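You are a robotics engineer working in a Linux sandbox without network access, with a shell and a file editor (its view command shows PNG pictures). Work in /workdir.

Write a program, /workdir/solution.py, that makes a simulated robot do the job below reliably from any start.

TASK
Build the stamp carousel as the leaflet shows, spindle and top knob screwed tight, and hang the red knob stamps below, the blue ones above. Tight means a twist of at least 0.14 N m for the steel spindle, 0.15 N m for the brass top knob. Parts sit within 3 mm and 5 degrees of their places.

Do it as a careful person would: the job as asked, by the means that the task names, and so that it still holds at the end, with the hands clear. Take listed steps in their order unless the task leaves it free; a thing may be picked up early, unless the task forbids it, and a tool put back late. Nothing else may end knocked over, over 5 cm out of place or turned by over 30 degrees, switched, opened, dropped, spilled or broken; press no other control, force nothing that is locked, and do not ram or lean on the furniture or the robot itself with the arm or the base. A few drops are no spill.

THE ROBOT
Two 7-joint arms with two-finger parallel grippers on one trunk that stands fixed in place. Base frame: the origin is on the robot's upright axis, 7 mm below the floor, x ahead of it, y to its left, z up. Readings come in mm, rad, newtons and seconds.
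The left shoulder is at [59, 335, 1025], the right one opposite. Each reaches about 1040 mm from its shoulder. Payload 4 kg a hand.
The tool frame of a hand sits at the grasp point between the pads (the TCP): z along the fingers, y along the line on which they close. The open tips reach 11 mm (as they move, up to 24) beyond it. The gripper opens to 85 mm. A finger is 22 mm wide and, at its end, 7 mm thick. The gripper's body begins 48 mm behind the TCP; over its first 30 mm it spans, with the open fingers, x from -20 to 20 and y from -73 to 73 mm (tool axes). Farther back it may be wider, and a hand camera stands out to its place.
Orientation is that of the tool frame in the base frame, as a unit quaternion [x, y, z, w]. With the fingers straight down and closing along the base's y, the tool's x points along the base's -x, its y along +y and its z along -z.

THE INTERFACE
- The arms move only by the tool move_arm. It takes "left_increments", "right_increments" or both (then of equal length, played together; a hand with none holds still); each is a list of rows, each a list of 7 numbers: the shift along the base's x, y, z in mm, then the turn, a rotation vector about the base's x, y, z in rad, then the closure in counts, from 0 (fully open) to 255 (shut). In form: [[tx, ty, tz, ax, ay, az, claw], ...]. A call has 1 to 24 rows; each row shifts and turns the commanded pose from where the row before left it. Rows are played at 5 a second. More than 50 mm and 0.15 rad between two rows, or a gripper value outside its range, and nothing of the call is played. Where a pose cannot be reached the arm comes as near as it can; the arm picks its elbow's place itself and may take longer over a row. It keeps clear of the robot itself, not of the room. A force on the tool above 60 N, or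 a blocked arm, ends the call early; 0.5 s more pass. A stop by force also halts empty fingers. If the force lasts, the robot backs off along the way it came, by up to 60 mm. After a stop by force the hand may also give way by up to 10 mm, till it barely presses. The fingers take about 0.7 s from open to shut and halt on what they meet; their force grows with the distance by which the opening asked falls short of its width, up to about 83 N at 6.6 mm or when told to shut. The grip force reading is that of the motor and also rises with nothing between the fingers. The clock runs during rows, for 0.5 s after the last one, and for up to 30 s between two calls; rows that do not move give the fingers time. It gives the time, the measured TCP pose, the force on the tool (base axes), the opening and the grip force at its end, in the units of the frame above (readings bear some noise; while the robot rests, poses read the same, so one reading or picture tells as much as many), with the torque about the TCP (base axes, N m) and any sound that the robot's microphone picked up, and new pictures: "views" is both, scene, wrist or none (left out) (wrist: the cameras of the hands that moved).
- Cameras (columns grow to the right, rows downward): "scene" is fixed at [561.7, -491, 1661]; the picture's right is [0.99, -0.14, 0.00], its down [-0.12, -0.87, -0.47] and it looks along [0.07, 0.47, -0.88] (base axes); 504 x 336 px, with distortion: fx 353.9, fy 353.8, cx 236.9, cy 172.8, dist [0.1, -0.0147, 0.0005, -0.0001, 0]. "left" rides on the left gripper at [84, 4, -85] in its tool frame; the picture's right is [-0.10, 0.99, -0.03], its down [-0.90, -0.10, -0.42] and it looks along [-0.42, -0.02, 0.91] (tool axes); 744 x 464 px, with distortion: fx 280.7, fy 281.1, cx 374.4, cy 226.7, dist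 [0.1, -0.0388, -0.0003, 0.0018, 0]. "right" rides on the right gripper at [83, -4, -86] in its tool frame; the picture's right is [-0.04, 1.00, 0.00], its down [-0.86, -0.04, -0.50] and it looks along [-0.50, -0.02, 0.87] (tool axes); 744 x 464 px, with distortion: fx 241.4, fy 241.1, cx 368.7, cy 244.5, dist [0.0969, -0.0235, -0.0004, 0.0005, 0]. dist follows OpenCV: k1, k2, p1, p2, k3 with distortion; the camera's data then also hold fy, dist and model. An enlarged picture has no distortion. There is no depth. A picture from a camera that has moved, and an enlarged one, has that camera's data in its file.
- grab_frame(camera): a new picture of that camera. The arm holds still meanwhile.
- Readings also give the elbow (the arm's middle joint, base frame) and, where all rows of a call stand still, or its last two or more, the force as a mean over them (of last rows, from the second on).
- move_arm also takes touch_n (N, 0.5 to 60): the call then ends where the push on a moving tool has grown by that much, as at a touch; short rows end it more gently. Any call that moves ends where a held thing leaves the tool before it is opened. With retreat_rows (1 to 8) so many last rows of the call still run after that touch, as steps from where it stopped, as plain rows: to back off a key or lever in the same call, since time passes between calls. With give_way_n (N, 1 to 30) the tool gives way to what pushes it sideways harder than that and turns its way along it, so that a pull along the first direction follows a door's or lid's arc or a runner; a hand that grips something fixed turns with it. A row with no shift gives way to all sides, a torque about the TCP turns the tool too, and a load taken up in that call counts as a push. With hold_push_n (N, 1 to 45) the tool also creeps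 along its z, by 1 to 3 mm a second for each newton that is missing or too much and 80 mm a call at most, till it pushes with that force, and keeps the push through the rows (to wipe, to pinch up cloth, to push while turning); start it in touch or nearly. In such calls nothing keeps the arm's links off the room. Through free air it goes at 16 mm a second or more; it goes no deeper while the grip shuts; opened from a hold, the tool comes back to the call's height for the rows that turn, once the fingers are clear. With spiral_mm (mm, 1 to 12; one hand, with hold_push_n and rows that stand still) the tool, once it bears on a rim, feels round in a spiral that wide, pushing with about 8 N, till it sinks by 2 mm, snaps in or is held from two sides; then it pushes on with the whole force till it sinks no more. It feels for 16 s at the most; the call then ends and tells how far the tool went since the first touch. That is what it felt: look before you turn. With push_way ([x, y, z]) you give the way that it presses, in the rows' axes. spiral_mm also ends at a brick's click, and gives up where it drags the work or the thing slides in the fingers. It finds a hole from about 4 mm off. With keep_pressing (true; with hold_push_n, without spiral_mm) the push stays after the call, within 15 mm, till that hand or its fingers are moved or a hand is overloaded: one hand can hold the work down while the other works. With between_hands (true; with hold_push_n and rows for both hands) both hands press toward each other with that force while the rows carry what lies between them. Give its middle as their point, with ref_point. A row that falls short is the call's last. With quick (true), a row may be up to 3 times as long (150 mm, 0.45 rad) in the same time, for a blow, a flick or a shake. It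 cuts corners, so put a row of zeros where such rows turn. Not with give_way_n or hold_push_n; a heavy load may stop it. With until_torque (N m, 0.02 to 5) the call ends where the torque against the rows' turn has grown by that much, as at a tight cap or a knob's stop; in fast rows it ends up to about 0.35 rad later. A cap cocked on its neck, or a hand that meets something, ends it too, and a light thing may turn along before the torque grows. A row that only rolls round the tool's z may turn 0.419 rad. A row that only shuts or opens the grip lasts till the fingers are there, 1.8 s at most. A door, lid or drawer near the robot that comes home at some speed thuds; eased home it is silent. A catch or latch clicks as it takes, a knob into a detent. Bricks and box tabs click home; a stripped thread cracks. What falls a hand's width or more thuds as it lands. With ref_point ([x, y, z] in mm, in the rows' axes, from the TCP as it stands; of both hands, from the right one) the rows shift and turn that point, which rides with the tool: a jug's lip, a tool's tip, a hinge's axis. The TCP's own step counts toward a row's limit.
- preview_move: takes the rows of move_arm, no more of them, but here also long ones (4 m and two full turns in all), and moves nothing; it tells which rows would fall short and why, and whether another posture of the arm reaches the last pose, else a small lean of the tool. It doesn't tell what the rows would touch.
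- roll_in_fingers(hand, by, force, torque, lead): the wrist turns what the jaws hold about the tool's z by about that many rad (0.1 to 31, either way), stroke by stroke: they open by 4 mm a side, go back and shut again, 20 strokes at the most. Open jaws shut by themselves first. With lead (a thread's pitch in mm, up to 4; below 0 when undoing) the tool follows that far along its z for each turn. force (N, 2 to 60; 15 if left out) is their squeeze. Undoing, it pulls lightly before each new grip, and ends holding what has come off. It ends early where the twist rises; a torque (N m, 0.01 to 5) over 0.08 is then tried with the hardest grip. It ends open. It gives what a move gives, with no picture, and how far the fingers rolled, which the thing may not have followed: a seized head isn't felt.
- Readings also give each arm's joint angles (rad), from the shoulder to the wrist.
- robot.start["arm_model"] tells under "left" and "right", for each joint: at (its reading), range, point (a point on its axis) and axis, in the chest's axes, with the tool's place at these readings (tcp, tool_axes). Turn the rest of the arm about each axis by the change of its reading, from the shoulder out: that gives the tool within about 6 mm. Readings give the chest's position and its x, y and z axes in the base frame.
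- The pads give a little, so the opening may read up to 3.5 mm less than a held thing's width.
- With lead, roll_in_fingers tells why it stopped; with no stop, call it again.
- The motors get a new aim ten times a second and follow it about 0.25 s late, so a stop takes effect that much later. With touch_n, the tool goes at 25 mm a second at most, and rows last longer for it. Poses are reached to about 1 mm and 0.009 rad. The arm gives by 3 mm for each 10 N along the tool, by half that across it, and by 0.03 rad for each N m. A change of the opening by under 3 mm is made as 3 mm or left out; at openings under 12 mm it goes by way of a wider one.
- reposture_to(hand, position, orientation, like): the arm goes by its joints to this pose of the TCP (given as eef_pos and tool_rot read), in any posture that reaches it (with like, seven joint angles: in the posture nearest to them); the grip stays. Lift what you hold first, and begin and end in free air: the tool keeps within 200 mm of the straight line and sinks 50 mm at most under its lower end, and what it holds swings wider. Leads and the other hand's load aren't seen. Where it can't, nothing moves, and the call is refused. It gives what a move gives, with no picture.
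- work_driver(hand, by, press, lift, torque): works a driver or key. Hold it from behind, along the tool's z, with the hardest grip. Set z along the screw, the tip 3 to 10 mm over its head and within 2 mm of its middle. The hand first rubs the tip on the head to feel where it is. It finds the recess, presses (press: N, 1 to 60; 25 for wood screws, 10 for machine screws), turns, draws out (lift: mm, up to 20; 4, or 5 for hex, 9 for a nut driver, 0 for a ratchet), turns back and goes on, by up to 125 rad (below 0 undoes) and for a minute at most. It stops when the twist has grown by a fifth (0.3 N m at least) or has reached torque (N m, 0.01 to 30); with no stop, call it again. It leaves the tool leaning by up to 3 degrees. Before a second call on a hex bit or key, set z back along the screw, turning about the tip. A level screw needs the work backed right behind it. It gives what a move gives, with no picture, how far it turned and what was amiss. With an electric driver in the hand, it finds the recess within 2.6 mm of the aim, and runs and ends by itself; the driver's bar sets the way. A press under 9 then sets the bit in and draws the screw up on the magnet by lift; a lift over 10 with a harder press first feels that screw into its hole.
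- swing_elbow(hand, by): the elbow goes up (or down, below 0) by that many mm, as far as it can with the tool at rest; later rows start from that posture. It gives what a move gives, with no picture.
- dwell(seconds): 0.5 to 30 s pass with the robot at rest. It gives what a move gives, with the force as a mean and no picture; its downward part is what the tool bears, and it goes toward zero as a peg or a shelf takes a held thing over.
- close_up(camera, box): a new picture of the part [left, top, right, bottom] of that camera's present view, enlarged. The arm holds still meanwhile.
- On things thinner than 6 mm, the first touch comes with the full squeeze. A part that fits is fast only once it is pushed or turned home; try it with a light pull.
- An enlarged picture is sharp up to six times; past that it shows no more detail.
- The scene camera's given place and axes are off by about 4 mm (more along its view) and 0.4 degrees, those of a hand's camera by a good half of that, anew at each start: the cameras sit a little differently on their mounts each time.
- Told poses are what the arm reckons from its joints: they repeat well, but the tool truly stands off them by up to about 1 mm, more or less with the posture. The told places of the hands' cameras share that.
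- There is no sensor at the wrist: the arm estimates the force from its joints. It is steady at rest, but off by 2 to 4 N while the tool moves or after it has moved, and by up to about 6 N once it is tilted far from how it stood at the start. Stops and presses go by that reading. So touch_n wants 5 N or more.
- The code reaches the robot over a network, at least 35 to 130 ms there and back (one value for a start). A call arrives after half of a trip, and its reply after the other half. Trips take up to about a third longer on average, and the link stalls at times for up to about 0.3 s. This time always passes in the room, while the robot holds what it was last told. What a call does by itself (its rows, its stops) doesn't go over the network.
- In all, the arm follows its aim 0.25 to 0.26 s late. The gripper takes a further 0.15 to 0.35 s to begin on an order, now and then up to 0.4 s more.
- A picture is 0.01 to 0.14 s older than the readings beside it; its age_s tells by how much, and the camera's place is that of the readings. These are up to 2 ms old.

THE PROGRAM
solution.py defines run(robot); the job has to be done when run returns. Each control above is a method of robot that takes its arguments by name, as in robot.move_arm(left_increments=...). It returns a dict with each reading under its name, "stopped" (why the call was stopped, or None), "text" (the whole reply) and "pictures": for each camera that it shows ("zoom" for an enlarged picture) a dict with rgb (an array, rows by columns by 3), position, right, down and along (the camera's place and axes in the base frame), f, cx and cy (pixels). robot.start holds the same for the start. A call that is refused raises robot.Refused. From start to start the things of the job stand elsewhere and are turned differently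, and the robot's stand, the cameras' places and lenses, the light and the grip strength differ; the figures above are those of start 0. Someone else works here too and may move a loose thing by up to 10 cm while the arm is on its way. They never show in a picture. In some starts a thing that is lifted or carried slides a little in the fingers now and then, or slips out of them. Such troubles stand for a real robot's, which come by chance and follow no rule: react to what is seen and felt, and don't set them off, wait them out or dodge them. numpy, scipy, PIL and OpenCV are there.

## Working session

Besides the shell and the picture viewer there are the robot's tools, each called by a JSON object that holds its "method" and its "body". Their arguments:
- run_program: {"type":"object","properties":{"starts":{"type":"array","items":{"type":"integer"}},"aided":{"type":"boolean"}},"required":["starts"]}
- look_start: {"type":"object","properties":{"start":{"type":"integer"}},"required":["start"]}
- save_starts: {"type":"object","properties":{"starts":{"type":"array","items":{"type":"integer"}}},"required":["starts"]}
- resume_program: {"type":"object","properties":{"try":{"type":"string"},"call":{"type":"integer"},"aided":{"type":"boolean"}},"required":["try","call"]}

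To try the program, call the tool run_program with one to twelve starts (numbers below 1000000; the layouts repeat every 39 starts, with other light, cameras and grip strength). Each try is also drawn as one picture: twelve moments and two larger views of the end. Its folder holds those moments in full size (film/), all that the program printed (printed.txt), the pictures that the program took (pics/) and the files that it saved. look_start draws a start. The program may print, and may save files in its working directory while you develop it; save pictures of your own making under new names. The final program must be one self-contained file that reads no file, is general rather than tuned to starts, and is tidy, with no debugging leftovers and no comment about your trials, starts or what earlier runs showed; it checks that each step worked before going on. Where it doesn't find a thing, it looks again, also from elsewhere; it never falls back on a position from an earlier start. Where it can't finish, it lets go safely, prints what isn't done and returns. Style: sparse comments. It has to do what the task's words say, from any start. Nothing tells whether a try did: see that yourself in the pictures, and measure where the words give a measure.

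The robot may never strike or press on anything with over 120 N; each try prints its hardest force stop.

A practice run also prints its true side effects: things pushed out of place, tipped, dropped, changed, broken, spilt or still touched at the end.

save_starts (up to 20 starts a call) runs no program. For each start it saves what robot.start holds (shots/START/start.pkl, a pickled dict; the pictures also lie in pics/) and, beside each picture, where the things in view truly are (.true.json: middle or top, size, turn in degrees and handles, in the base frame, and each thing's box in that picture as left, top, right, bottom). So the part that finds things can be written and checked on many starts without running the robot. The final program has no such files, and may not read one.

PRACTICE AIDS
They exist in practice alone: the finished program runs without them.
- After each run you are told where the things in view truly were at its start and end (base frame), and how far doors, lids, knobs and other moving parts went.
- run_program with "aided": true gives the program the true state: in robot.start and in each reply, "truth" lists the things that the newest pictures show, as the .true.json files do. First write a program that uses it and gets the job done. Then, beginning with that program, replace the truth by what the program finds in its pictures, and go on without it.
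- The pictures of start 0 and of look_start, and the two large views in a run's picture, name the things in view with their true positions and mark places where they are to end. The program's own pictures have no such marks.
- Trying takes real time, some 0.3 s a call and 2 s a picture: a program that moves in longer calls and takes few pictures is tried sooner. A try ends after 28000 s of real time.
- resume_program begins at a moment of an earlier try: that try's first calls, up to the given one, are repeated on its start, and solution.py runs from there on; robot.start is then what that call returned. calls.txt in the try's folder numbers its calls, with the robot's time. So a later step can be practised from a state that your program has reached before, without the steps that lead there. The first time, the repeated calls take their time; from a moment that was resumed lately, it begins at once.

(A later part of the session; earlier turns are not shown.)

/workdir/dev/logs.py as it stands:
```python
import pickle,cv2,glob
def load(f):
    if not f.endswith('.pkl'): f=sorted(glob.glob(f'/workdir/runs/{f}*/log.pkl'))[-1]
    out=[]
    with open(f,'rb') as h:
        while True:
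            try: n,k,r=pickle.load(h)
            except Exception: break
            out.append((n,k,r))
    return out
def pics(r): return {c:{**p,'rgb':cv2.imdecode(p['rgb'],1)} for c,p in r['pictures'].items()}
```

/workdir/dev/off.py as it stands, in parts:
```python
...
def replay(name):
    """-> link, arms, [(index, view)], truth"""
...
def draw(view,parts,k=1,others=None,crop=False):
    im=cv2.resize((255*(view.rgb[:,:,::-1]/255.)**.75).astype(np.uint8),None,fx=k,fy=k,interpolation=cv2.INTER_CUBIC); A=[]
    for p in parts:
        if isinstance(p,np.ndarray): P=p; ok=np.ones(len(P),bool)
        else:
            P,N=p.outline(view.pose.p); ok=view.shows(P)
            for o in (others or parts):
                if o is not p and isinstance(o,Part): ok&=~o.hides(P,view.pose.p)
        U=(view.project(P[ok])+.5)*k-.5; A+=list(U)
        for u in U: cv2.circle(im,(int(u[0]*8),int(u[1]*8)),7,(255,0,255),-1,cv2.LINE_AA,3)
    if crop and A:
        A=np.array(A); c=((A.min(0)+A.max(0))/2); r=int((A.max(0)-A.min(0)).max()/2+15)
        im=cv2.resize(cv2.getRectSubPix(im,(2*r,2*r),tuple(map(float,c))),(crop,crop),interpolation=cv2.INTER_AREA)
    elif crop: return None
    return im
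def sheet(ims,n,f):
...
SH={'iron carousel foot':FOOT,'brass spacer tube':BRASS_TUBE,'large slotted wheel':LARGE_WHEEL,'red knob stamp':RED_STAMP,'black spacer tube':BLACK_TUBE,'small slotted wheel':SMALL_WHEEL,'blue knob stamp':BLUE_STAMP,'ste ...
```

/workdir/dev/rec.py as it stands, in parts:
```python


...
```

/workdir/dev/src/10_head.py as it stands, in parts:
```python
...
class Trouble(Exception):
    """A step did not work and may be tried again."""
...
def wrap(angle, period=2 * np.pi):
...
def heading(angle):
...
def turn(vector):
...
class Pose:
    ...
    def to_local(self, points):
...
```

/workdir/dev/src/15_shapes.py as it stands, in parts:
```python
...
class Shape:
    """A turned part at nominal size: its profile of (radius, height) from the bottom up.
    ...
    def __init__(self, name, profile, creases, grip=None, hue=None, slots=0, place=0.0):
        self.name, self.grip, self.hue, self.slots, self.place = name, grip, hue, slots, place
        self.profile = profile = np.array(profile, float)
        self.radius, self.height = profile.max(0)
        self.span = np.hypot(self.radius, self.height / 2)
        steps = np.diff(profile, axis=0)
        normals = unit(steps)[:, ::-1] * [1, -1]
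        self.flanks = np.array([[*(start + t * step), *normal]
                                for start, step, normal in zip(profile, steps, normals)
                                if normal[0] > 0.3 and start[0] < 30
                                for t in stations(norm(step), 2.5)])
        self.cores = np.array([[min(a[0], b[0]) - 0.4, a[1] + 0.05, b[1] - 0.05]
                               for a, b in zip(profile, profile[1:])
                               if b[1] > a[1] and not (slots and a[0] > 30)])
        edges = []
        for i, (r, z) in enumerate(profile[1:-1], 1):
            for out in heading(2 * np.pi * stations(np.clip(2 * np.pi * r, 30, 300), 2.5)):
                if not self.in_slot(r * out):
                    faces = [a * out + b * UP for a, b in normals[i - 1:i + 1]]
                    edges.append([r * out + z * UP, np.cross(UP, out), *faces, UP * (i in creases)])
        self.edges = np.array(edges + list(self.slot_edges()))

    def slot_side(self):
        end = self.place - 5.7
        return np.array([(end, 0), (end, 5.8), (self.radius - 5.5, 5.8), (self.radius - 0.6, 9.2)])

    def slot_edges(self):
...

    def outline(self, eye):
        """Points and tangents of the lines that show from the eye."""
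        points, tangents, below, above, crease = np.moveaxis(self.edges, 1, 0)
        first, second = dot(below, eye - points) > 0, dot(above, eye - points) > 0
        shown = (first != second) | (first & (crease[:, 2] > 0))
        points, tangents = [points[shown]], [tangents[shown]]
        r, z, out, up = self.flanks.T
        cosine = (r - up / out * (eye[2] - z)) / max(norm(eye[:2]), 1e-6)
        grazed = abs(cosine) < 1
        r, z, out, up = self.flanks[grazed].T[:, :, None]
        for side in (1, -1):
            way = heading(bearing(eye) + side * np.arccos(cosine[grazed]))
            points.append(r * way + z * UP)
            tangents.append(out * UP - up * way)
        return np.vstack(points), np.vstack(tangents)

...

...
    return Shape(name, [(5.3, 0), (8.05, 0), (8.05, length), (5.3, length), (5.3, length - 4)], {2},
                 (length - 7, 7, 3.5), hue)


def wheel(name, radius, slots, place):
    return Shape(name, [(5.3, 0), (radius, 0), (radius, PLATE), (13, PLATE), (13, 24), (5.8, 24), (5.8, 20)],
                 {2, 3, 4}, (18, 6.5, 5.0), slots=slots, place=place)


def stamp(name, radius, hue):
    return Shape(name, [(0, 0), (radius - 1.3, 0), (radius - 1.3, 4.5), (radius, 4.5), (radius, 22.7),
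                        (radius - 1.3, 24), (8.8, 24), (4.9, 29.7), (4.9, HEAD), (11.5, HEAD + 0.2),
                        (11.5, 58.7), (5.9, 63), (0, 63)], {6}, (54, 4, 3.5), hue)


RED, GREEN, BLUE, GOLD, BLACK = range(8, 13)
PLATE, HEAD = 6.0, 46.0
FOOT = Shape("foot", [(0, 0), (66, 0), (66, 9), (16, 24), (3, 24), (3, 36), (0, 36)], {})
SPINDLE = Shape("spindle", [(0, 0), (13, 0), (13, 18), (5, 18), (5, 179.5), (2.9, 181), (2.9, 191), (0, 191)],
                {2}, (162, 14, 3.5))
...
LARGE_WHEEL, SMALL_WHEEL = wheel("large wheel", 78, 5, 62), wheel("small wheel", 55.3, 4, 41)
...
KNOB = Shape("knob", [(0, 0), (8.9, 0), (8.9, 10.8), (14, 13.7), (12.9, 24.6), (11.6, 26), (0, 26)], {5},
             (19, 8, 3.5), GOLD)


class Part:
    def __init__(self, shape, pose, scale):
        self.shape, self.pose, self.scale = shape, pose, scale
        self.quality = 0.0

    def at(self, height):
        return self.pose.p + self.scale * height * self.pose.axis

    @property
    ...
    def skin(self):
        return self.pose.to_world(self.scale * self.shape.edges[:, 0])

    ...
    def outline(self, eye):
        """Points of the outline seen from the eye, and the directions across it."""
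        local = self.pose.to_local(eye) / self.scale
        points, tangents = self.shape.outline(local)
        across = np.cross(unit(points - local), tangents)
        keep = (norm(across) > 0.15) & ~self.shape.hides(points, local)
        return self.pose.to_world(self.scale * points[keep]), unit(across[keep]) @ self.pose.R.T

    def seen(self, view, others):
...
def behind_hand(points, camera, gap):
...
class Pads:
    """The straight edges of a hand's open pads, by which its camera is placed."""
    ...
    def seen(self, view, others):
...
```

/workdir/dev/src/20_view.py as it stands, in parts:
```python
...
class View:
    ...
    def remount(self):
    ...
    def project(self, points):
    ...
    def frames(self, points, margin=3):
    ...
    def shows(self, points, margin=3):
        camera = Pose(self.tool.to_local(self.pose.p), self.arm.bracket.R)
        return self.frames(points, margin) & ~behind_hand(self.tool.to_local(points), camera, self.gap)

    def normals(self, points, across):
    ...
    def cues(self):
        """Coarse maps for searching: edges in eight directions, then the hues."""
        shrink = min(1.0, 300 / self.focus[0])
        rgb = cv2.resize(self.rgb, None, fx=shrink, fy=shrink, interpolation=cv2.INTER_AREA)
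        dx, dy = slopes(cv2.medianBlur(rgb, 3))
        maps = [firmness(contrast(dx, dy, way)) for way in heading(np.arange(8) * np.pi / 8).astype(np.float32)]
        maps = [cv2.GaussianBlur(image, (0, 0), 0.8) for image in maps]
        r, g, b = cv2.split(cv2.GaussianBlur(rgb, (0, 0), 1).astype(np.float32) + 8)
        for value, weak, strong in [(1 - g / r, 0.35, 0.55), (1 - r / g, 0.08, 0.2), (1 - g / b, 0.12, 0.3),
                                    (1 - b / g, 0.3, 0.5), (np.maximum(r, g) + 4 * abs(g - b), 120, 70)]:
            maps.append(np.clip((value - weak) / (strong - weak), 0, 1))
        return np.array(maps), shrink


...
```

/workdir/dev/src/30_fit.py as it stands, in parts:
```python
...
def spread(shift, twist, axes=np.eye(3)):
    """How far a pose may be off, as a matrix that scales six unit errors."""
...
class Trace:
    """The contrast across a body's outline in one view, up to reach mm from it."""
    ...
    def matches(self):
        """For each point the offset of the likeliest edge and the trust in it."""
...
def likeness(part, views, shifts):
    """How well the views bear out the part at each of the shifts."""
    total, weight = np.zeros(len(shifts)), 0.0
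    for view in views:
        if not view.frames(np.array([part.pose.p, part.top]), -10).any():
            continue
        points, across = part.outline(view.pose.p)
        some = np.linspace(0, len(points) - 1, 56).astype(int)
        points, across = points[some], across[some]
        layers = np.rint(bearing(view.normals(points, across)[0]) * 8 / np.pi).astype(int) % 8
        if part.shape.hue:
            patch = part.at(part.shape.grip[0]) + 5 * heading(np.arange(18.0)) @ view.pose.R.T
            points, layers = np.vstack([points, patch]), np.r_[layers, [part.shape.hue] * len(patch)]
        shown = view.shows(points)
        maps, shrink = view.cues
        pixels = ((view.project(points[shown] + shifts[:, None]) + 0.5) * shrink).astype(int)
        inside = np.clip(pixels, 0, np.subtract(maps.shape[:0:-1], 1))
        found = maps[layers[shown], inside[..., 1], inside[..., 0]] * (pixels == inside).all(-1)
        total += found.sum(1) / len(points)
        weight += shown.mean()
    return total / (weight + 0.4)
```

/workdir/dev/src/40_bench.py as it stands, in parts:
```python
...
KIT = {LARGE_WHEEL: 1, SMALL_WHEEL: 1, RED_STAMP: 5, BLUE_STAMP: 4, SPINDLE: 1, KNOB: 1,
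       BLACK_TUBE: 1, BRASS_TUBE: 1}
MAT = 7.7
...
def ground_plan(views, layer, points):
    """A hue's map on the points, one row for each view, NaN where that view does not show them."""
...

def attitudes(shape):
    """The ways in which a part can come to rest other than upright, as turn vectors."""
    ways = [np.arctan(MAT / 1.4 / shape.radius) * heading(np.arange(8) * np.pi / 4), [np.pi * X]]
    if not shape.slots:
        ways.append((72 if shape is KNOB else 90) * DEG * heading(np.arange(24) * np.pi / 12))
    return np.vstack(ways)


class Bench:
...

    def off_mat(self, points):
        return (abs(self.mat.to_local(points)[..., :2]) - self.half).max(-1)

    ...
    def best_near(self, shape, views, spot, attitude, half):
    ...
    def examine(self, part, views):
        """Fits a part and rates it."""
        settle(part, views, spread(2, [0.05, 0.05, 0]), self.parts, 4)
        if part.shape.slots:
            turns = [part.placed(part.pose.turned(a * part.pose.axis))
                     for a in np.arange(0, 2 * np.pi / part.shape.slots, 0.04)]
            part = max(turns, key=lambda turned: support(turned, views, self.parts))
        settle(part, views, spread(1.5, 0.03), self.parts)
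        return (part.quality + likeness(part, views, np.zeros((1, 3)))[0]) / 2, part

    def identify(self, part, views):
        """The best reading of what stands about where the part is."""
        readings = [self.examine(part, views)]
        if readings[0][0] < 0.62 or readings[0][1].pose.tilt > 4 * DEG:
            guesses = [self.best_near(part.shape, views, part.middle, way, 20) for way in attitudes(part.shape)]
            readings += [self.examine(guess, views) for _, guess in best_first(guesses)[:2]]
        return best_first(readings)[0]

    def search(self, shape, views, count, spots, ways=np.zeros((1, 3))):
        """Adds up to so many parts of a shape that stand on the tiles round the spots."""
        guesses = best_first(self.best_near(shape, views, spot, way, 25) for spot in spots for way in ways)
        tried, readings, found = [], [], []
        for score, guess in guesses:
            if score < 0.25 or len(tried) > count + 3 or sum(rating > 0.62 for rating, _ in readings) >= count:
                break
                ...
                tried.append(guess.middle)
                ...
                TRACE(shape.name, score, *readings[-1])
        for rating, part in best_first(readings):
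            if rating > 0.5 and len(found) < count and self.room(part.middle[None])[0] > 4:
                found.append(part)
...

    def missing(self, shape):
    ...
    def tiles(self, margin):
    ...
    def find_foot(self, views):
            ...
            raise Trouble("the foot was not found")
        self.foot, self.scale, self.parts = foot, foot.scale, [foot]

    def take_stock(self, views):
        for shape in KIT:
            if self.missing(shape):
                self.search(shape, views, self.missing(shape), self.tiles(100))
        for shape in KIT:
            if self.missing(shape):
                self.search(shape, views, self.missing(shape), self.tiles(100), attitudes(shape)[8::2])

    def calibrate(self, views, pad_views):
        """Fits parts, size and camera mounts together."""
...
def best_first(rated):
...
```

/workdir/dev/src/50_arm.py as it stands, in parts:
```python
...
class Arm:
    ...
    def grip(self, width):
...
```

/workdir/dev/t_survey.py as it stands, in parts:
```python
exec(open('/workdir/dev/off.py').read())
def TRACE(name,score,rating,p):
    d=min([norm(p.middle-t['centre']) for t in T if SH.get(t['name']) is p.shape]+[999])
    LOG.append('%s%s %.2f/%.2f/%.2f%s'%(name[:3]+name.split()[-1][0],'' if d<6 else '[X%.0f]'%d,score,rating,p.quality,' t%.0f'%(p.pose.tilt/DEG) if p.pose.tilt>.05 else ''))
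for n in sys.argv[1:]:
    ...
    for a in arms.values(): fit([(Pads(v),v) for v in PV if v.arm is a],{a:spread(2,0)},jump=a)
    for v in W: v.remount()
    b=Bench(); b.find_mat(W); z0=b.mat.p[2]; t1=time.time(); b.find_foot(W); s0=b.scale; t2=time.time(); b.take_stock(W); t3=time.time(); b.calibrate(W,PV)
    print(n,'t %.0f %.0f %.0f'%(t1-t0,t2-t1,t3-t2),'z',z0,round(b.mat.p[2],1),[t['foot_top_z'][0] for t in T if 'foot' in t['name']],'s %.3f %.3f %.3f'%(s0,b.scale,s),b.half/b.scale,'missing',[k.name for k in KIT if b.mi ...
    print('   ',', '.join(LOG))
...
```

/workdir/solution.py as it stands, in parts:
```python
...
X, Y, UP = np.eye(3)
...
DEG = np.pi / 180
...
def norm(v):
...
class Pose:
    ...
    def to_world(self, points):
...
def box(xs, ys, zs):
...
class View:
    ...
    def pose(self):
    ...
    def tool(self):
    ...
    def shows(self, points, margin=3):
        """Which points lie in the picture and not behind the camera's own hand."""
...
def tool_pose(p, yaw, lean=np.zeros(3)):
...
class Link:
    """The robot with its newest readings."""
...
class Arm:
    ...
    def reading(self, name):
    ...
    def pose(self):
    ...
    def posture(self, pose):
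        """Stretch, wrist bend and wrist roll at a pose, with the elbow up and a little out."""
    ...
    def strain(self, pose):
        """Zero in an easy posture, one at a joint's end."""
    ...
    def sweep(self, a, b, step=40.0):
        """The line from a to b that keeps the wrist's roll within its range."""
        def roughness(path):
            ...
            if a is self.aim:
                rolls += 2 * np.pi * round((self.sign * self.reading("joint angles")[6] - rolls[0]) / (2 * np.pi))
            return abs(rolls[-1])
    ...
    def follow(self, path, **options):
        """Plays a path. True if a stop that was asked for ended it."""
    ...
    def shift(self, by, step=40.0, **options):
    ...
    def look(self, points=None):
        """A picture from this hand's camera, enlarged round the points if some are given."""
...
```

```bash
cd /workdir && cat > dev/x_close.py <<'E'
def run(robot):
    link=Link(robot); arms=[Arm(link,'left'),Arm(link,'right')]
    def travel(arm,pose):
        path=arm.sweep(arm.aim,pose,45)
        arm.follow(path+[pose]*3)
    def home(arm): return tool_pose([400,arm.sign*420,1070],arm.sign*3.14)
    for arm in arms:
        arm.shift(UP*max(0,1050-arm.aim.p[2]))
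    travel(arms[1],home(arms[1]))
    arm=arms[0]
    for i,(x,y,z,yaw,lean) in enumerate([(500,110,1030,1.57,0*Y),(560,80,1000,3.14,-.3*Y),(280,100,900,3.14,-.85*Y),(430,480,880,3.14,-.3*Y-.5*X),(430,-230,880,3.14,-.3*Y+.5*X),(490,330,1030,4.6,0*Y)]):
        arm.claw=0
        travel(arm,tool_pose([x,y,1030],yaw,lean))
        travel(arm,tool_pose([x,y,z],yaw,lean))
        v=arm.look(); done=set()
        for t in sorted(link.now['truth'],key=lambda t:norm(np.subtract(t['centre'][:2],[480,100]))):
            if t['name'] in done or 'size' not in t: continue
            done.add(t['name']); c=np.array(t['centre']); h=np.array(t['size'])/2+4
            if v.shows(c[None],20)[0]: arm.look(c+h*box([-1,1],[-1,1],[-1,1]))
        if i in (0,1,5): arm.look(arm.pose.to_world(box([-16,16],[-58,58],[-20,18])))
        travel(arm,tool_pose([x,y,1030],yaw,lean))
E
cat dev/src/{10,15,20,50}*.py dev/x_close.py dev/rec.py > solution.py
```

```text
(no output)
```

{"method": "run_program", "body": {"starts": [24], "aided": true}}

```text
start 24: the program crashed; ended at 45 s after 54 calls; force stops 0; side effects: none; picture: runs/010_start24/film.png
truly, at the start (base frame, mm): iron carousel foot middle [550.0, 38.0, 759.0], turned -96.0 degrees; brass spacer tube middle [401.0, 153.0, 767.0], turned 109.0 degrees; large slotted wheel middle [546.0, 311.0, 754.0], turned 83.0 degrees; red knob stamp middle [406.0, -260.0, 772.0], turned 132.0 degrees; red knob stamp middle [400.0, 80.0, 772.0], turned -112.0 degrees; red knob stamp middle [558.0, -175.0, 772.0], turned -20.0 degrees; red knob stamp middle [422.0, -31.0, 772.0], turned -38.0 degrees; red knob stamp middle [455.0, -269.0, 772.0], turned -6.0 degrees; black spacer tube middle [515.0, 116.0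, 771.0], turned 81.0 degrees; small slotted wheel middle [353.0, 271.0, 754.0], turned -153.0 degrees; blue knob stamp middle [352.0, -264.0, 772.0], turned 145.0 degrees; blue knob stamp middle [370.0, -207.0, 772.0], turned -103.0 degrees; blue knob stamp middle [578.0, -230.0, 772.0], turned 116.0 degrees; blue knob stamp middle [464.0, -371.0, 747.0], turned -6.0 degrees; steel spindle middle [570.0, 147.0, 831.0], turned 179.0 degrees; brass top knob middle [483.0, 203.0, 755.0], turned 172.0 degrees
truly, at the end (base frame, mm): iron carousel foot middle [550.0, 38.0, 759.0], turned -96.0 degrees; brass spacer tube middle [401.0, 153.0, 767.0], turned 109.0 degrees; large slotted wheel middle [546.0, 311.0, 754.0], turned 83.0 degrees; red knob stamp middle [406.0, -260.0, 772.0], turned 132.0 degrees; red knob stamp middle [400.0, 80.0, 772.0], turned -112.0 degrees; red knob stamp middle [558.0, -175.0, 772.0], turned -20.0 degrees; red knob stamp middle [422.0, -31.0, 772.0], turned -38.0 degrees; red knob stamp middle [455.0, -269.0, 772.0], turned -6.0 degrees; black spacer tube middle [515.0, 116.0, 771.0], turned 81.0 degrees; small slotted wheel middle [353.0, 271.0, 754.0], turned -153.0 degrees; blue knob stamp middle [352.0, -264.0, 772.0], turned 145.0 degrees; blue knob stamp middle [370.0, -207.0, 772.0], turned -103.0 degrees; blue knob stamp middle [578.0, -230.0, 772.0], turned 116.0 degrees; blue knob stamp middle [464.0, -371.0, 747.0], turned -6.0 degrees; steel spindle middle [570.0, 147.0, 831.0], turned 179.0 degrees; brass top knob middle [483.0, 203.0, 755.0], turned 172.0 degrees
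Traceback (most recent call last):
  File "solution.py", line 600, in run
    _run(_Rec(robot))
    ~~~~^^^^^^^^^^^^^
  File "solution.py", line 571, in run
    travel(arm,tool_pose([x,y,1030],yaw,lean))
    ~~~~~~^^^^^^^^^^^^^^^^^^^^^^^^^^^^^^^^^^^^
  File "solution.py", line 563, in travel
    arm.follow(path+[pose]*3)
    ~~~~~~~~~~^^^^^^^^^^^^^^^
  File "solution.py", line 533, in follow
    raise OutOfReach("the arm fell short")
<run_path>.OutOfReach: the arm fell short
```

```bash
cd /workdir && sed -i 's/(280,100,900,3.14,-.85\*Y),(430,480,880,3.14,-.3\*Y-.5\*X),(430,-230,880,3.14,-.3\*Y+.5\*X)/(330,60,880,3.14,-.7*Y),(450,400,880,3.14,-.3*Y-.4*X),(480,-90,900,3.14,-.3*Y+.25*X)/; s/\[x,y,1030\]/[x,y,max(z,990)]/g' dev/x_close.py && cat dev/src/{10,15,20,50}*.py dev/x_close.py dev/rec.py > solution.py; tail -5 runs/010_start24/calls.txt | cut -c1-200; cat > /tmp/t.py <<'E'
exec(open('/workdir/dev/off.py').read())
link,arms,V,T=replay('010_start24'); a=arms['left']; print(a.pose.p,a.reading('joint angles'),len(V))
for x,y,z,yaw,lean in [(430,-230,1030,3.14,-.3*Y+.5*X),(330,60,880,3.14,-.7*Y),(450,400,880,3.14,-.3*Y-.4*X),(480,-90,900,3.14,-.3*Y+.25*X)]:
    for zz in (z,990): p=tool_pose([x,y,zz],yaw,lean); print(np.array(a.posture(p)),a.strain(p))
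E
python3 /tmp/t.py
```

```text
50 37.0 s close_up
51 37.1 s close_up
52 37.2 s close_up
53 39.2 s move_arm
54 45.4 s move_arm
[ 429.5 -166.5 1029.8] [ 1.19  1.11  0.57  0.17 -0.02  2.06 -0.88] 37
[809.91   2.2   -0.92] 2.4179150168376724
[797.8    2.16  -0.95] 2.2225180542119167
[298.76  -1.03  -2.63] 3.842299604967506
[348.65   1.16  -2.17] 0.24345947299613133
[377.29   0.55   0.7 ] 0.3290437051348559
[427.     0.89   0.51] 0.0
[621.77   1.36  -1.32] 0.0
[650.94   1.55  -1.2 ] 0.0
```

```bash
cd /workdir && cat > /tmp/t.py <<'E'
exec(open('/workdir/dev/off.py').read())
link,arms,V,T=replay('010_start24'); a=arms['left']
a.mount=np.array([ 1.36, -0.51, -1.47,  1.81e-3,  1.63e-3,  0.95e-3])
s=.926
TT=[t for t in T if t['name'] in SH and t['tilt']<2]
parts=[Part(SH[t['name']],Pose([*t['centre'][:2],t['foot_top_z'][0]],turn(UP*t['yaw']*DEG)),s) for t in TT]
P0=[p.pose.p.copy() for p in parts]
sl={**{p:spread([3,3,.2],[.001,.001,.05]) for p in parts},a:spread(1,.005),**{v:spread(.4,.0007) for v in V},SIZE:np.array([[.002]])}
fit([(p,v) for p in parts for v in V],sl,(3,3,2,1.5,1),parts)
print(a.mount,parts[0].scale);print('  ',' '.join('%s%s q%.2f'%(p.shape.name[:5],np.round(p.pose.p-q,1),p.quality) for p,q in zip(parts,P0)))
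ims={}
for p in parts:
    for v in V:
        if v.zoom and norm(v.project(p.middle)-np.array(v.size)/2)<70 and v.focus[0]>500: ims.setdefault(p.shape.name,[]).append(draw(v,[p],2,parts,crop=460))
print({k:len(v) for k,v in ims.items()})
sheet(ims['foot'][-3:]+ims['large wheel'][-1:]+ims['small wheel'][-2:]+ims['knob'][-2:]+ims['red stamp'][-2:]+ims['brass tube'][-1:]+ims['black tube'][-1:],4,'a.png')
import pickle
E
sed -i 's/,7,(255,0,255),-1,cv2.LINE_AA,3)/,7*k,(255,0,255),-1,cv2.LINE_AA,3)/' dev/off.py; python3 /tmp/t.py
```

```text
[ 1.34 -0.27 -1.13  0.    0.    0.  ] 0.9253566455501718
   foot[ 1.  -0.1  1.1] q0.67 brass[ 0.3 -0.6 -0. ] q0.75 large[ 0.4  0.2 -1. ] q0.69 red s[ 0.9 -1.3 -0.1] q0.69 red s[ 0.5 -0.4  0.1] q0.76 red s[ 0.9 -1.2  0. ] q0.70 red s[ 1.1 -0.6  0.2] q0.71 red s[ 1.3 -1.  -0. ] q0.70 black[ 1.  -0.2  0. ] q0.70 small[ 1.5 -0.6 -0.7] q0.67 blue [ 1.6 -1.  -0. ] q0.66 blue [ 0.5 -1.  -0. ] q0.69 blue [ 1.2 -0.9 -0.1] q0.65 spind[ 0.8 -0.3 -0.1] q0.65 knob[1.2 0.3 0.7] q0.64
{'foot': 4, 'brass tube': 4, 'large wheel': 4, 'red stamp': 5, 'black tube': 4, 'small wheel': 2, 'spindle': 1, 'knob': 4}
```

View /workdir/my/a.png

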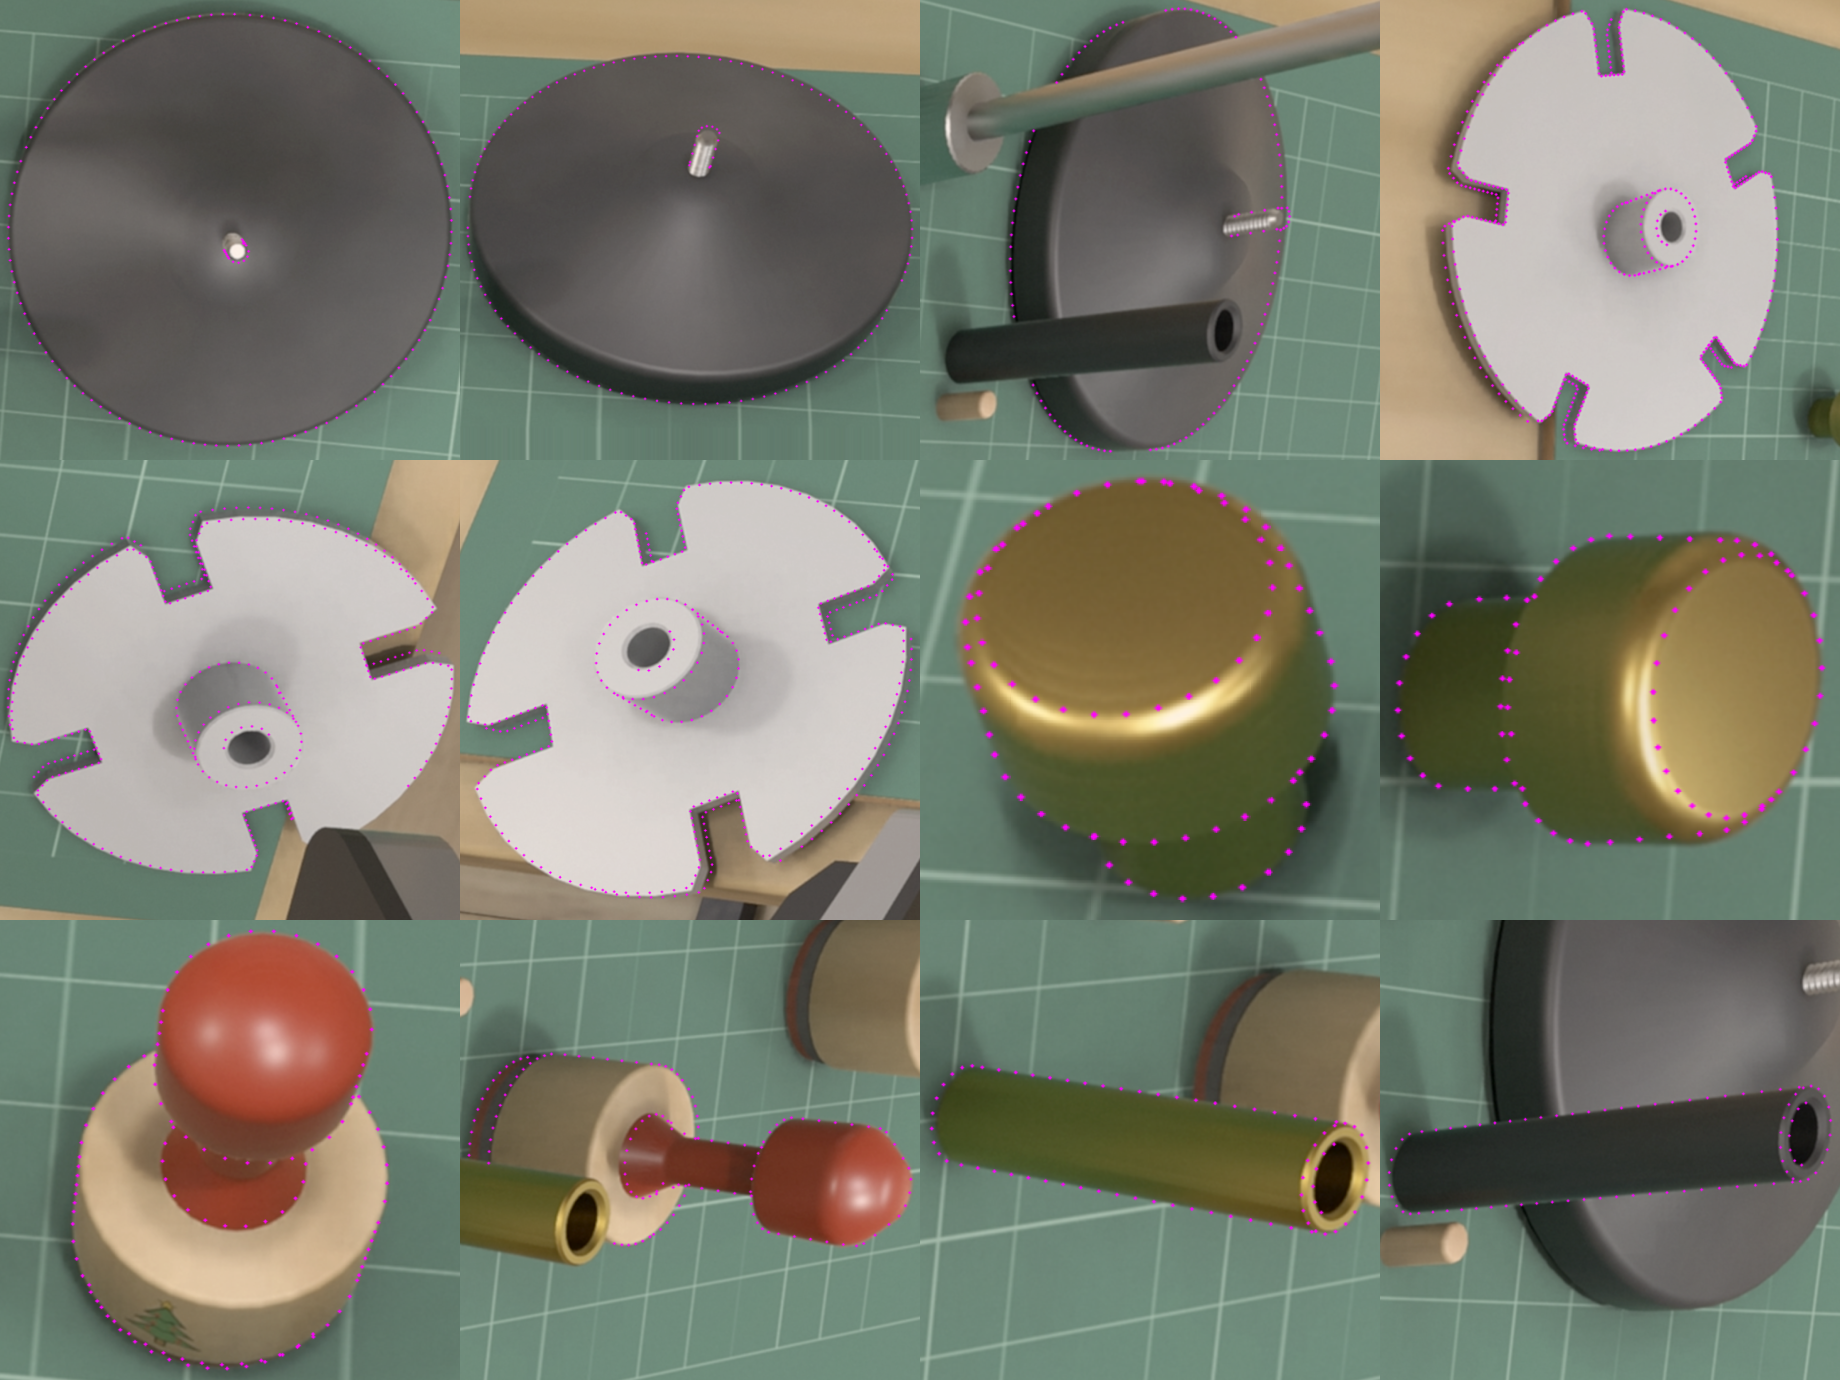

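```bash
cd /workdir && cat > dev/t_profile.py <<'E'
exec(open('/workdir/dev/off.py').read())
link,arms,V,T=replay('010_start24'); a=arms['left']
a.mount=np.array([ 1.36, -0.51, -1.47,  1.81e-3,  1.63e-3,  0.95e-3])
s=.926
TT=[t for t in T if t['name'] in SH and t['tilt']<2]
parts=[Part(SH[t['name']],Pose([*t['centre'][:2],t['foot_top_z'][0]],turn(UP*t['yaw']*DEG)),s) for t in TT]
def mk(kind,q,old):
    global PLATE
    n=old.name
    if kind=='foot': return Shape(n,[(0,0),(q[0],0),(q[1],q[2]),(q[1],q[3]),(q[4],q[5]),(16,24),(3,24),(3,35),(2,36),(0,36)],{})
    if kind=='wheel':
        PLATE=q[0]; R=q[1] if old.slots==5 else q[2]
        Shape.slot_side=lambda self:np.array([(self.place-q[6],0),(self.place-q[6],q[7]),(self.radius-q[8],q[7]),(self.radius-.6,q[9])])
        return Shape(n,[(5.3,0),(R,0),(R,PLATE),(q[3],PLATE),(q[3],q[4]),(q[5],q[4]),(q[5],20)],{2,3,4},slots=old.slots,place=old.place)
    if kind=='tube':
        L=q[0] if 'brass' in n else q[1]
        return Shape(n,[(5.3,0),(q[2]-q[3],0),(q[2],q[3]),(q[2],L-q[3]),(q[2]-q[3],L),(q[4],L-q[5]),(q[4],L-4)],{5})
    if kind=='knob': return Shape(n,[(0,0),(q[0],0),(q[0],q[1]),(q[2],q[3]),(q[4],q[5]),(q[6],q[7]),(0,q[7])],{})
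    if kind=='stamp':
        R=q[0] if 'red' in n else q[1]
        return Shape(n,[(0,0),(R-q[2],0),(R-q[2],4.5),(R,q[3]),(R,q[4]),(R-1.3,q[5]),(q[6],q[5]),(q[7],29.7),(q[7],46),(q[8],q[9]),(q[10],q[11]),(q[12],q[13]),(q[14],63),(0,63)],{6})
    if kind=='spindle': return Shape(n,[(0,0),(q[0],0),(q[0],q[1]),(q[2],q[1]),(q[2],q[3]),(2.9,181),(2.9,q[4]),(0,q[4])],{2})
Q={'foot':[65,66,1.5,9,63,11.5],'wheel':[5,78,55.3,13,24,5.6,5.7,5.8,5.5,9.2],'tube':[52,62,8,.6,5.3,.6],'knob':[8.9,10.8,14,13.7,13.5,24.2,11.6,26],'stamp':[19,14,1.3,5,22.7,24,8.8,4.9,11.5,46.5,11.5,57,9,61,4],'spindle':[13,18,5,179.5,191]}
for it in range(4):
    for kind,q in Q.items():
        for p in parts:
            if kind in p.shape.name: p.shape=mk(kind,q,p.shape)
    sl={**{p:spread([3,3,.02],[.0005,.0005,.05]) for p in parts},a:spread(1,.005),**{v:spread(.3,.0005) for v in V}}
    for v in V: v.error=np.zeros(6)
    fit([(p,v) for p in parts for v in V],sl,(3,2,1.5,1),parts)
    for kind,q in Q.items():
        prs=[(p,v) for p in parts if kind in p.shape.name for v in V if v.zoom and norm(v.project(p.middle)-np.array(v.size)/2)<(200 if kind=='spindle' else 70)]
        def score(q):
            tot=0;n=0;c={}
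            for p,v in prs:
                if p.shape.name not in c: c[p.shape.name]=mk(kind,q,p.shape)
                p.shape=c[p.shape.name]; t=Trace(p,v,.6,parts)
                if len(t.points): tot+=t.matches()[1].sum(); n+=len(t.points)
            return tot/n
        for i in range(len(q)):
            ds=[0,-.6,-.3,.3,.6] if it<2 else [0,-.15,.15]
            sc=[score(q[:i]+[q[i]+d]+q[i+1:]) for d in ds]; q[i]+=ds[int(np.argmax(sc))]
        if it in(0,3): print(kind,np.array(q),round(score(q),3))
print(a.mount)
E
time python3 dev/t_profile.py
```

```text
foot [65.3 66.   2.1  9.3 63.3 12.1] 0.592
wheel [ 5.  78.  55.9 12.7 24.3  5.3  5.4  6.1  5.5  9.2] 0.7
tube [52.3 62.3  8.   0.6  5.3  0.6] 0.721
knob [ 8.3 11.4 13.7 14.  13.8 24.8 12.2 26.3] 0.586
stamp [19.  14.   1.6  5.  22.1 23.4  8.8  4.9 11.5 46.8 11.8 57.3  9.3 61.   4. ] 0.761
spindle [ 12.7  17.7   5.  178.9 190.4] 0.631
foot [65.6  66.    2.55  9.75 64.2  12.55] 0.736
wheel [ 5.   78.   55.9  12.7  24.3   5.15  5.55  6.1   5.65  9.05] 0.721
tube [52.45 62.45  7.85  0.6   5.3   0.6 ] 0.763
knob [ 8.   11.85 13.85 14.45 13.8  24.5  12.5  26.15] 0.629
stamp [19.   14.    2.35  5.15 22.55 23.1   8.8   4.75 11.35 46.8  11.8  57.3   9.3  61.    4.  ] 0.783
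spindle [ 12.7   17.85   5.   178.3  189.5 ] 0.648
[ 1.33 -0.25 -1.12  0.    0.    0.  ]
real	0m44.031s
user	0m47.909s
sys	0m0.927s
```

```bash
cd /workdir && python3 - <<'E'
import re
f='/workdir/dev/src/15_shapes.py'
s=open(f).read()
i=s.index('def tube('); j=s.index('class Part:')
s=s[:i]+'''def tube(name, length, hue):
    return Shape(name, [(5.3, 0), (7.4, 0), (7.95, 0.5), (7.95, length - 0.5), (7.4, length), (5.3, length - 0.4),
                        (5.3, length - 4)], {}, (length - 7, 7, 3.5), hue)


def wheel(name, radius, slots, place):
    return Shape(name, [(5.3, 0), (radius, 0), (radius, PLATE), (12.9, PLATE), (12.9, 24), (5.3, 24), (5.3, 20)],
                 {2, 3, 4}, (18, 7, 5.0), PALE, slots, place)


def stamp(name, radius, hue):
    return Shape(name, [(0, 0), (radius - 2, 0), (radius - 1.6, 4.5), (radius, 5.1), (radius, 22.4),
                        (radius - 1.3, 23.3), (8.8, 23.3), (4.9, 29.7), (4.9, HEAD), (11.4, HEAD + 0.6),
                        (11.7, 57.3), (9.3, 61), (4, 63), (0, 63)], {6}, (53, 3, 3.5), hue)


RED, GREEN, BLUE, GOLD, BLACK, PALE = range(8, 14)
PLATE, HEAD = 5.0, 46.0
FOOT = Shape("foot", [(0, 0), (65.4, 0), (66, 2.5), (66, 10), (64, 12.4), (16, 24), (3, 24), (3, 35), (2, 36),
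                      (0, 36)], {})
SPINDLE = Shape("spindle", [(0, 0), (12.9, 0), (12.9, 18), (5, 18), (5, 179.3), (2.9, 181), (2.9, 190), (2, 191),
                            (0, 191)], {2}, (162, 14, 3.5))
BRASS_TUBE, BLACK_TUBE = tube("brass tube", 52, GOLD), tube("black tube", 62, BLACK)
LARGE_WHEEL, SMALL_WHEEL = wheel("large wheel", 78, 5, 62), wheel("small wheel", 56, 4, 41)
RED_STAMP, BLUE_STAMP = stamp("red stamp", 19, RED), stamp("blue stamp", 14, BLUE)
KNOB = Shape("knob", [(0, 0), (8.3, 0), (8.8, 11.5), (13.9, 14.3), (13.9, 24.3), (12.4, 26), (0, 26)], {},
             (19, 8, 3.5), GOLD)


'''+s[j:]
s=s.replace('''        self.edges = np.array(edges + list(self.slot_edges()))''','''        self.rings, self.edges = np.array(edges), np.array(edges + list(self.slot_edges()))''')
s=s.replace('end = self.place - 5.7','end = self.place - 5.6').replace('(end, 5.8), (self.radius - 5.5, 5.8), (self.radius - 0.6, 9.2)','(end, 6), (self.radius - 5.6, 6), (self.radius - 0.6, 9.1)')
s=s.replace('''    def outline(self, eye):
        """Points and tangents of the lines that show from the eye."""
        points, tangents, below, above, crease = np.moveaxis(self.edges, 1, 0)''','''    def outline(self, eye, rough):
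        """Points and tangents of the lines that show from the eye; if rough, without slots and creases."""
        points, tangents, below, above, crease = np.moveaxis(self.rings if rough else self.edges, 1, 0)''').replace('(crease[:, 2] > 0))','(crease[:, 2] > rough))')
s=s.replace('''    def outline(self, eye):
        """Points of the outline''','''    def outline(self, eye, rough=False):
        """Points of the outline''').replace('self.shape.outline(local)','self.shape.outline(local, rough)').replace('self.shape.edges[:, 0])','self.shape.rings[:, 0])')
open(f,'w').write(s)
f='/workdir/dev/src/20_view.py'
s=open(f).read()
s=s.replace('''(np.maximum(r, g) + 4 * abs(g - b), 120, 70)]:''','''(np.maximum(r, g) + 4 * abs(g - b), 120, 70),
                                    (np.minimum(r, b), 80, 130)]:''')
s=s.replace('''        return self.frames(points, margin) & ~behind_hand(self.tool.to_local(points), camera, self.gap)
''','''        shown = self.frames(points, margin)
        shown[shown] = ~behind_hand(self.tool.to_local(points[shown]), camera, self.gap)
        return shown
''')
open(f,'w').write(s)
f='/workdir/dev/src/30_fit.py'
s=open(f).read()
s=s.replace('''part.outline(view.pose.p)
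        some''','''part.outline(view.pose.p, rough=True)
        some''').replace('''            patch = part.at(part.shape.grip[0]) + 5 * heading(np.arange(18.0)) @ view.pose.R.T
''','''            ring = heading(np.arange(18.0))
            patch = part.at(part.shape.grip[0]) + 5 * ring @ view.pose.R.T
            if part.shape.slots:
                patch = part.at(PLATE) + 0.5 * part.shape.radius * ring
''')
open(f,'w').write(s)
f='/workdir/dev/src/40_bench.py'
s=open(f).read()
i=s.index('def attitudes'); j=s.index('    def off_mat')
s=s[:i]+'''def leaning(shape):
    return np.arctan(MAT / 1.4 / shape.radius) * heading(np.arange(8) * np.pi / 4)


def fallen(shape):
    """The attitudes in which a part that has fallen comes to rest, as turn vectors."""
    if shape.slots:
        return np.vstack([np.pi * X, (np.pi - np.arctan(19 / (shape.radius - 13))) * heading(np.arange(12) * np.pi / 6)])
    lying = (72 if shape is KNOB else 90) * DEG * heading(np.arange(24) * np.pi / 12)
    return np.vstack([lying, np.pi * X]) if shape is KNOB else lying


class Bench:
    """The mat and the parts, as last seen."""

    def __init__(self):
        self.parts, self.scale = [], 0.96

    def find_mat(self, views, level=None):
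        area = box(np.arange(120, 960, 4), np.arange(-640, 640, 4), [0])
        if level is None:
            level = min(range(700, 800, 4), key=lambda z: ground_plan(views, GREEN, area[::23] + z * UP).var(0).sum())
        green = ground_plan(views, GREEN, area + level * UP).mean(0).filled(0) > 0.6
        green = cv2.morphologyEx(green.reshape(-1, 320).astype(np.uint8), cv2.MORPH_OPEN, np.ones((5, 5)))
        count, labels, stats, _ = cv2.connectedComponentsWithStats(green)
        if count < 2 or stats[1:, -1].max() < 4000:
            raise Trouble("the mat was not found")
        cells = area[labels.ravel() == 1 + stats[1:, -1].argmax(), :2]
        middle, size, angle = cv2.minAreaRect(cells.astype(np.float32))
        yaw = wrap((angle + 90 * (size[0] > size[1])) * DEG, np.pi)
        self.mat, self.half = Pose([*middle, level], turn(yaw * UP)), np.sort(size) / 2

'''+s[j:]
s=s.replace('''            guesses = [self.best_near(part.shape, views, part.middle, way, 20) for way in attitudes(part.shape)]
            readings += [self.examine(guess, views) for _, guess in best_first(guesses)[:2]]
''','''            ways = [*fallen(part.shape)]
            if abs(self.off_mat(part.middle)) < part.shape.radius + 15 and part.shape.radius > 15:
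                ways += [*leaning(part.shape)]
            guesses = best_first(self.best_near(part.shape, views, part.middle, way, 20) for way in ways)
            readings += [self.examine(guess, views) for _, guess in guesses[:3]]
''').replace('attitudes(shape)[8::2]','fallen(shape)[::2]')
s=s.replace('''        return (part.quality + likeness(part, views, np.zeros((1, 3)))[0]) / 2, part''','''        rating = (part.quality + likeness(part, views, np.zeros((1, 3)))[0]) / 2
        return rating - 0.01 * part.pose.tilt, part''')
s=s.replace('''        self.foot, self.scale, self.parts = foot, foot.scale, [foot]
''','''        self.foot, self.scale, self.parts = foot, foot.scale, [foot]
        self.find_mat(views, foot.pose.p[2])
''')
s=s.replace('''    def take_stock(self, views):
        for shape in KIT:
            if self.missing(shape):
                self.search(shape, views, self.missing(shape), self.tiles(100))
        for shape in KIT:
            if self.missing(shape):
                self.search(shape, views, self.missing(shape), self.tiles(100), fallen(shape)[::2])
''','''    def take_stock(self, views, shapes=KIT, upright=True):
        for shape in filter(self.missing, shapes):
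            self.search(shape, views, self.missing(shape), self.tiles(100), [0 * UP] if upright else fallen(shape)[::2])
''').replace('ways=np.zeros((1, 3))','ways').replace('rating > 0.5 and','rating > 0.47 and')
open(f,'w').write(s)
f='/workdir/dev/t_survey.py'
s=open(f).read()
s=s.replace("b.take_stock(W); t3","b.take_stock(W,[RED_STAMP,LARGE_WHEEL,SMALL_WHEEL]); b.calibrate(W,PV); b.take_stock(W); b.take_stock(W,upright=False); t3")
s=s.replace("    LOG.append(","    if d<15 or rating>.38: LOG.append(")
s=s.replace("    for v in W: v.remount()\n","    for v in W: v.remount()\n    sheet([draw(v,[Pads(v).seen(v,0)[0]]) for v in PV],2,f'pads_{n}.png')\n")
open(f,'w').write(s)
E
export OMP_NUM_THREADS=1 OPENBLAS_NUM_THREADS=1; python3 dev/t_survey.py 009_start{12,14,17} > /tmp/o1 2>&1 & python3 dev/t_survey.py 009_start{19,24,39} >/tmp/o2 2>&1; wait; cat /tmp/o1 /tmp/o2
```

```text
009_start12 t 3 2 55 z 760.0 756.3 [756.0] s 0.923 0.925 0.927 [156.78 345.88] missing []
    reds 0.68/0.65/0.62, reds 0.61/0.64/0.62, reds 0.61/0.65/0.63, reds 0.58/0.61/0.61, reds 0.47/0.56/0.55, larw 0.62/0.68/0.66, smaw 0.64/0.68/0.67, blus 0.60/0.66/0.70, blus 0.59/0.61/0.63, blus 0.54/0.62/0.68, blus 0.33/0.66/0.71 t93, blus 0.27/0.67/0.71 t93, spis 0.48/0.56/0.62, spis[X174] 0.26/0.39/0.42 t93, knok 0.59/0.70/0.76, blat 0.77/0.81/0.79, brat 0.66/0.71/0.72
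009_start14 t 4 2 114 z 764.0 757.8 [756.0] s 0.926 0.933 0.937 [157.07 344.25] missing ['brass tube']
    reds 0.54/0.59/0.59, reds 0.49/0.50/0.48, reds 0.48/0.55/0.53 t3, reds[X8] 0.47/0.46/0.46, reds 0.44/0.54/0.53 t3, larw 0.66/0.66/0.65, smaw 0.57/0.64/0.64, reds 0.50/0.63/0.68, blus 0.62/0.66/0.69, blus 0.57/0.64/0.66, blus 0.53/0.63/0.68, blus 0.49/0.63/0.68, spis 0.50/0.64/0.69, knok 0.46/0.62/0.72, blat[X243] 0.47/0.57/0.68, brat[X187] 0.29/0.38/0.45, brat[X25] 0.42/0.38/0.36 t90, brat[X251] 0.39/0.43/0.49 t86, brat[X407] 0.37/0.39/0.44 t93
009_start17 t 3 2 78 z 740.0 739.7 [739.0] s 0.978 0.977 0.979 [158.46 347.44] missing []
    reds 0.63/0.66/0.65, reds 0.59/0.63/0.64, reds 0.58/0.55/0.53 t4, reds 0.54/0.57/0.57, reds 0.46/0.63/0.63 t16, larw 0.57/0.59/0.54, larw[X7] 0.32/0.37/0.29 t168, smaw 0.49/0.54/0.52, blus 0.64/0.69/0.73, blus 0.64/0.68/0.71, blus 0.61/0.66/0.70, blus 0.58/0.67/0.71, spis 0.47/0.65/0.71, knok[X438] 0.44/0.40/0.35 t76, knok 0.43/0.59/0.64 t176, blat 0.74/0.79/0.79, brat 0.68/0.72/0.74
009_start19 t 3 2 61 z 752.0 744.0 [743.0] s 0.957 0.963 0.963 [158.63 347.43] missing []
    reds 0.68/0.66/0.62, reds 0.65/0.64/0.62, reds 0.62/0.61/0.58, reds 0.56/0.58/0.57, reds[X7] 0.36/0.49/0.49 t19, reds[X73] 0.32/0.39/0.44 t6, larw 0.64/0.68/0.64 t5, smaw 0.66/0.67/0.63, blus 0.67/0.69/0.72, blus 0.63/0.68/0.69, blus 0.54/0.62/0.67, blus 0.30/0.64/0.68 t93, spis 0.53/0.63/0.69, knok 0.53/0.62/0.67, knok[X92] 0.37/0.38/0.39 t177, blat 0.81/0.82/0.80, brat 0.69/0.74/0.76
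009_start24 t 4 2 45 z 748.0 742.7 [742.0] s 0.923 0.926 0.927 [156.94 345.97] missing []
    reds 0.71/0.69/0.67, reds 0.70/0.74/0.74, reds 0.70/0.71/0.70, reds 0.70/0.72/0.72, reds 0.67/0.69/0.70, larw 0.63/0.71/0.72, smaw 0.58/0.68/0.68, blus 0.65/0.70/0.73, blus 0.63/0.66/0.68, blus 0.60/0.65/0.68, blus 0.35/0.71/0.76 t94, spis 0.55/0.61/0.66, spis[X218] 0.27/0.43/0.46 t92, knok 0.70/0.69/0.67, blat 0.72/0.74/0.71 t3, brat 0.67/0.74/0.76
009_start39 t 4 2 53 z 760.0 754.7 [754.0] s 0.924 0.921 0.921 [157.04 345.43] missing []
    reds 0.58/0.66/0.67, reds 0.57/0.60/0.61, reds 0.54/0.65/0.67, reds 0.54/0.66/0.68, reds 0.46/0.57/0.58 t14, reds[X124] 0.28/0.43/0.50 t3, larw 0.50/0.69/0.68, smaw 0.57/0.64/0.62, blus 0.62/0.66/0.68, blus 0.60/0.71/0.75, blus 0.59/0.68/0.72, blus 0.55/0.67/0.69, spis 0.45/0.60/0.67, spis[X186] 0.26/0.44/0.47 t90, spis[X174] 0.26/0.41/0.46 t90, knok 0.67/0.64/0.58 t4, blat 0.86/0.88/0.89, brat 0.66/0.73/0.77
```

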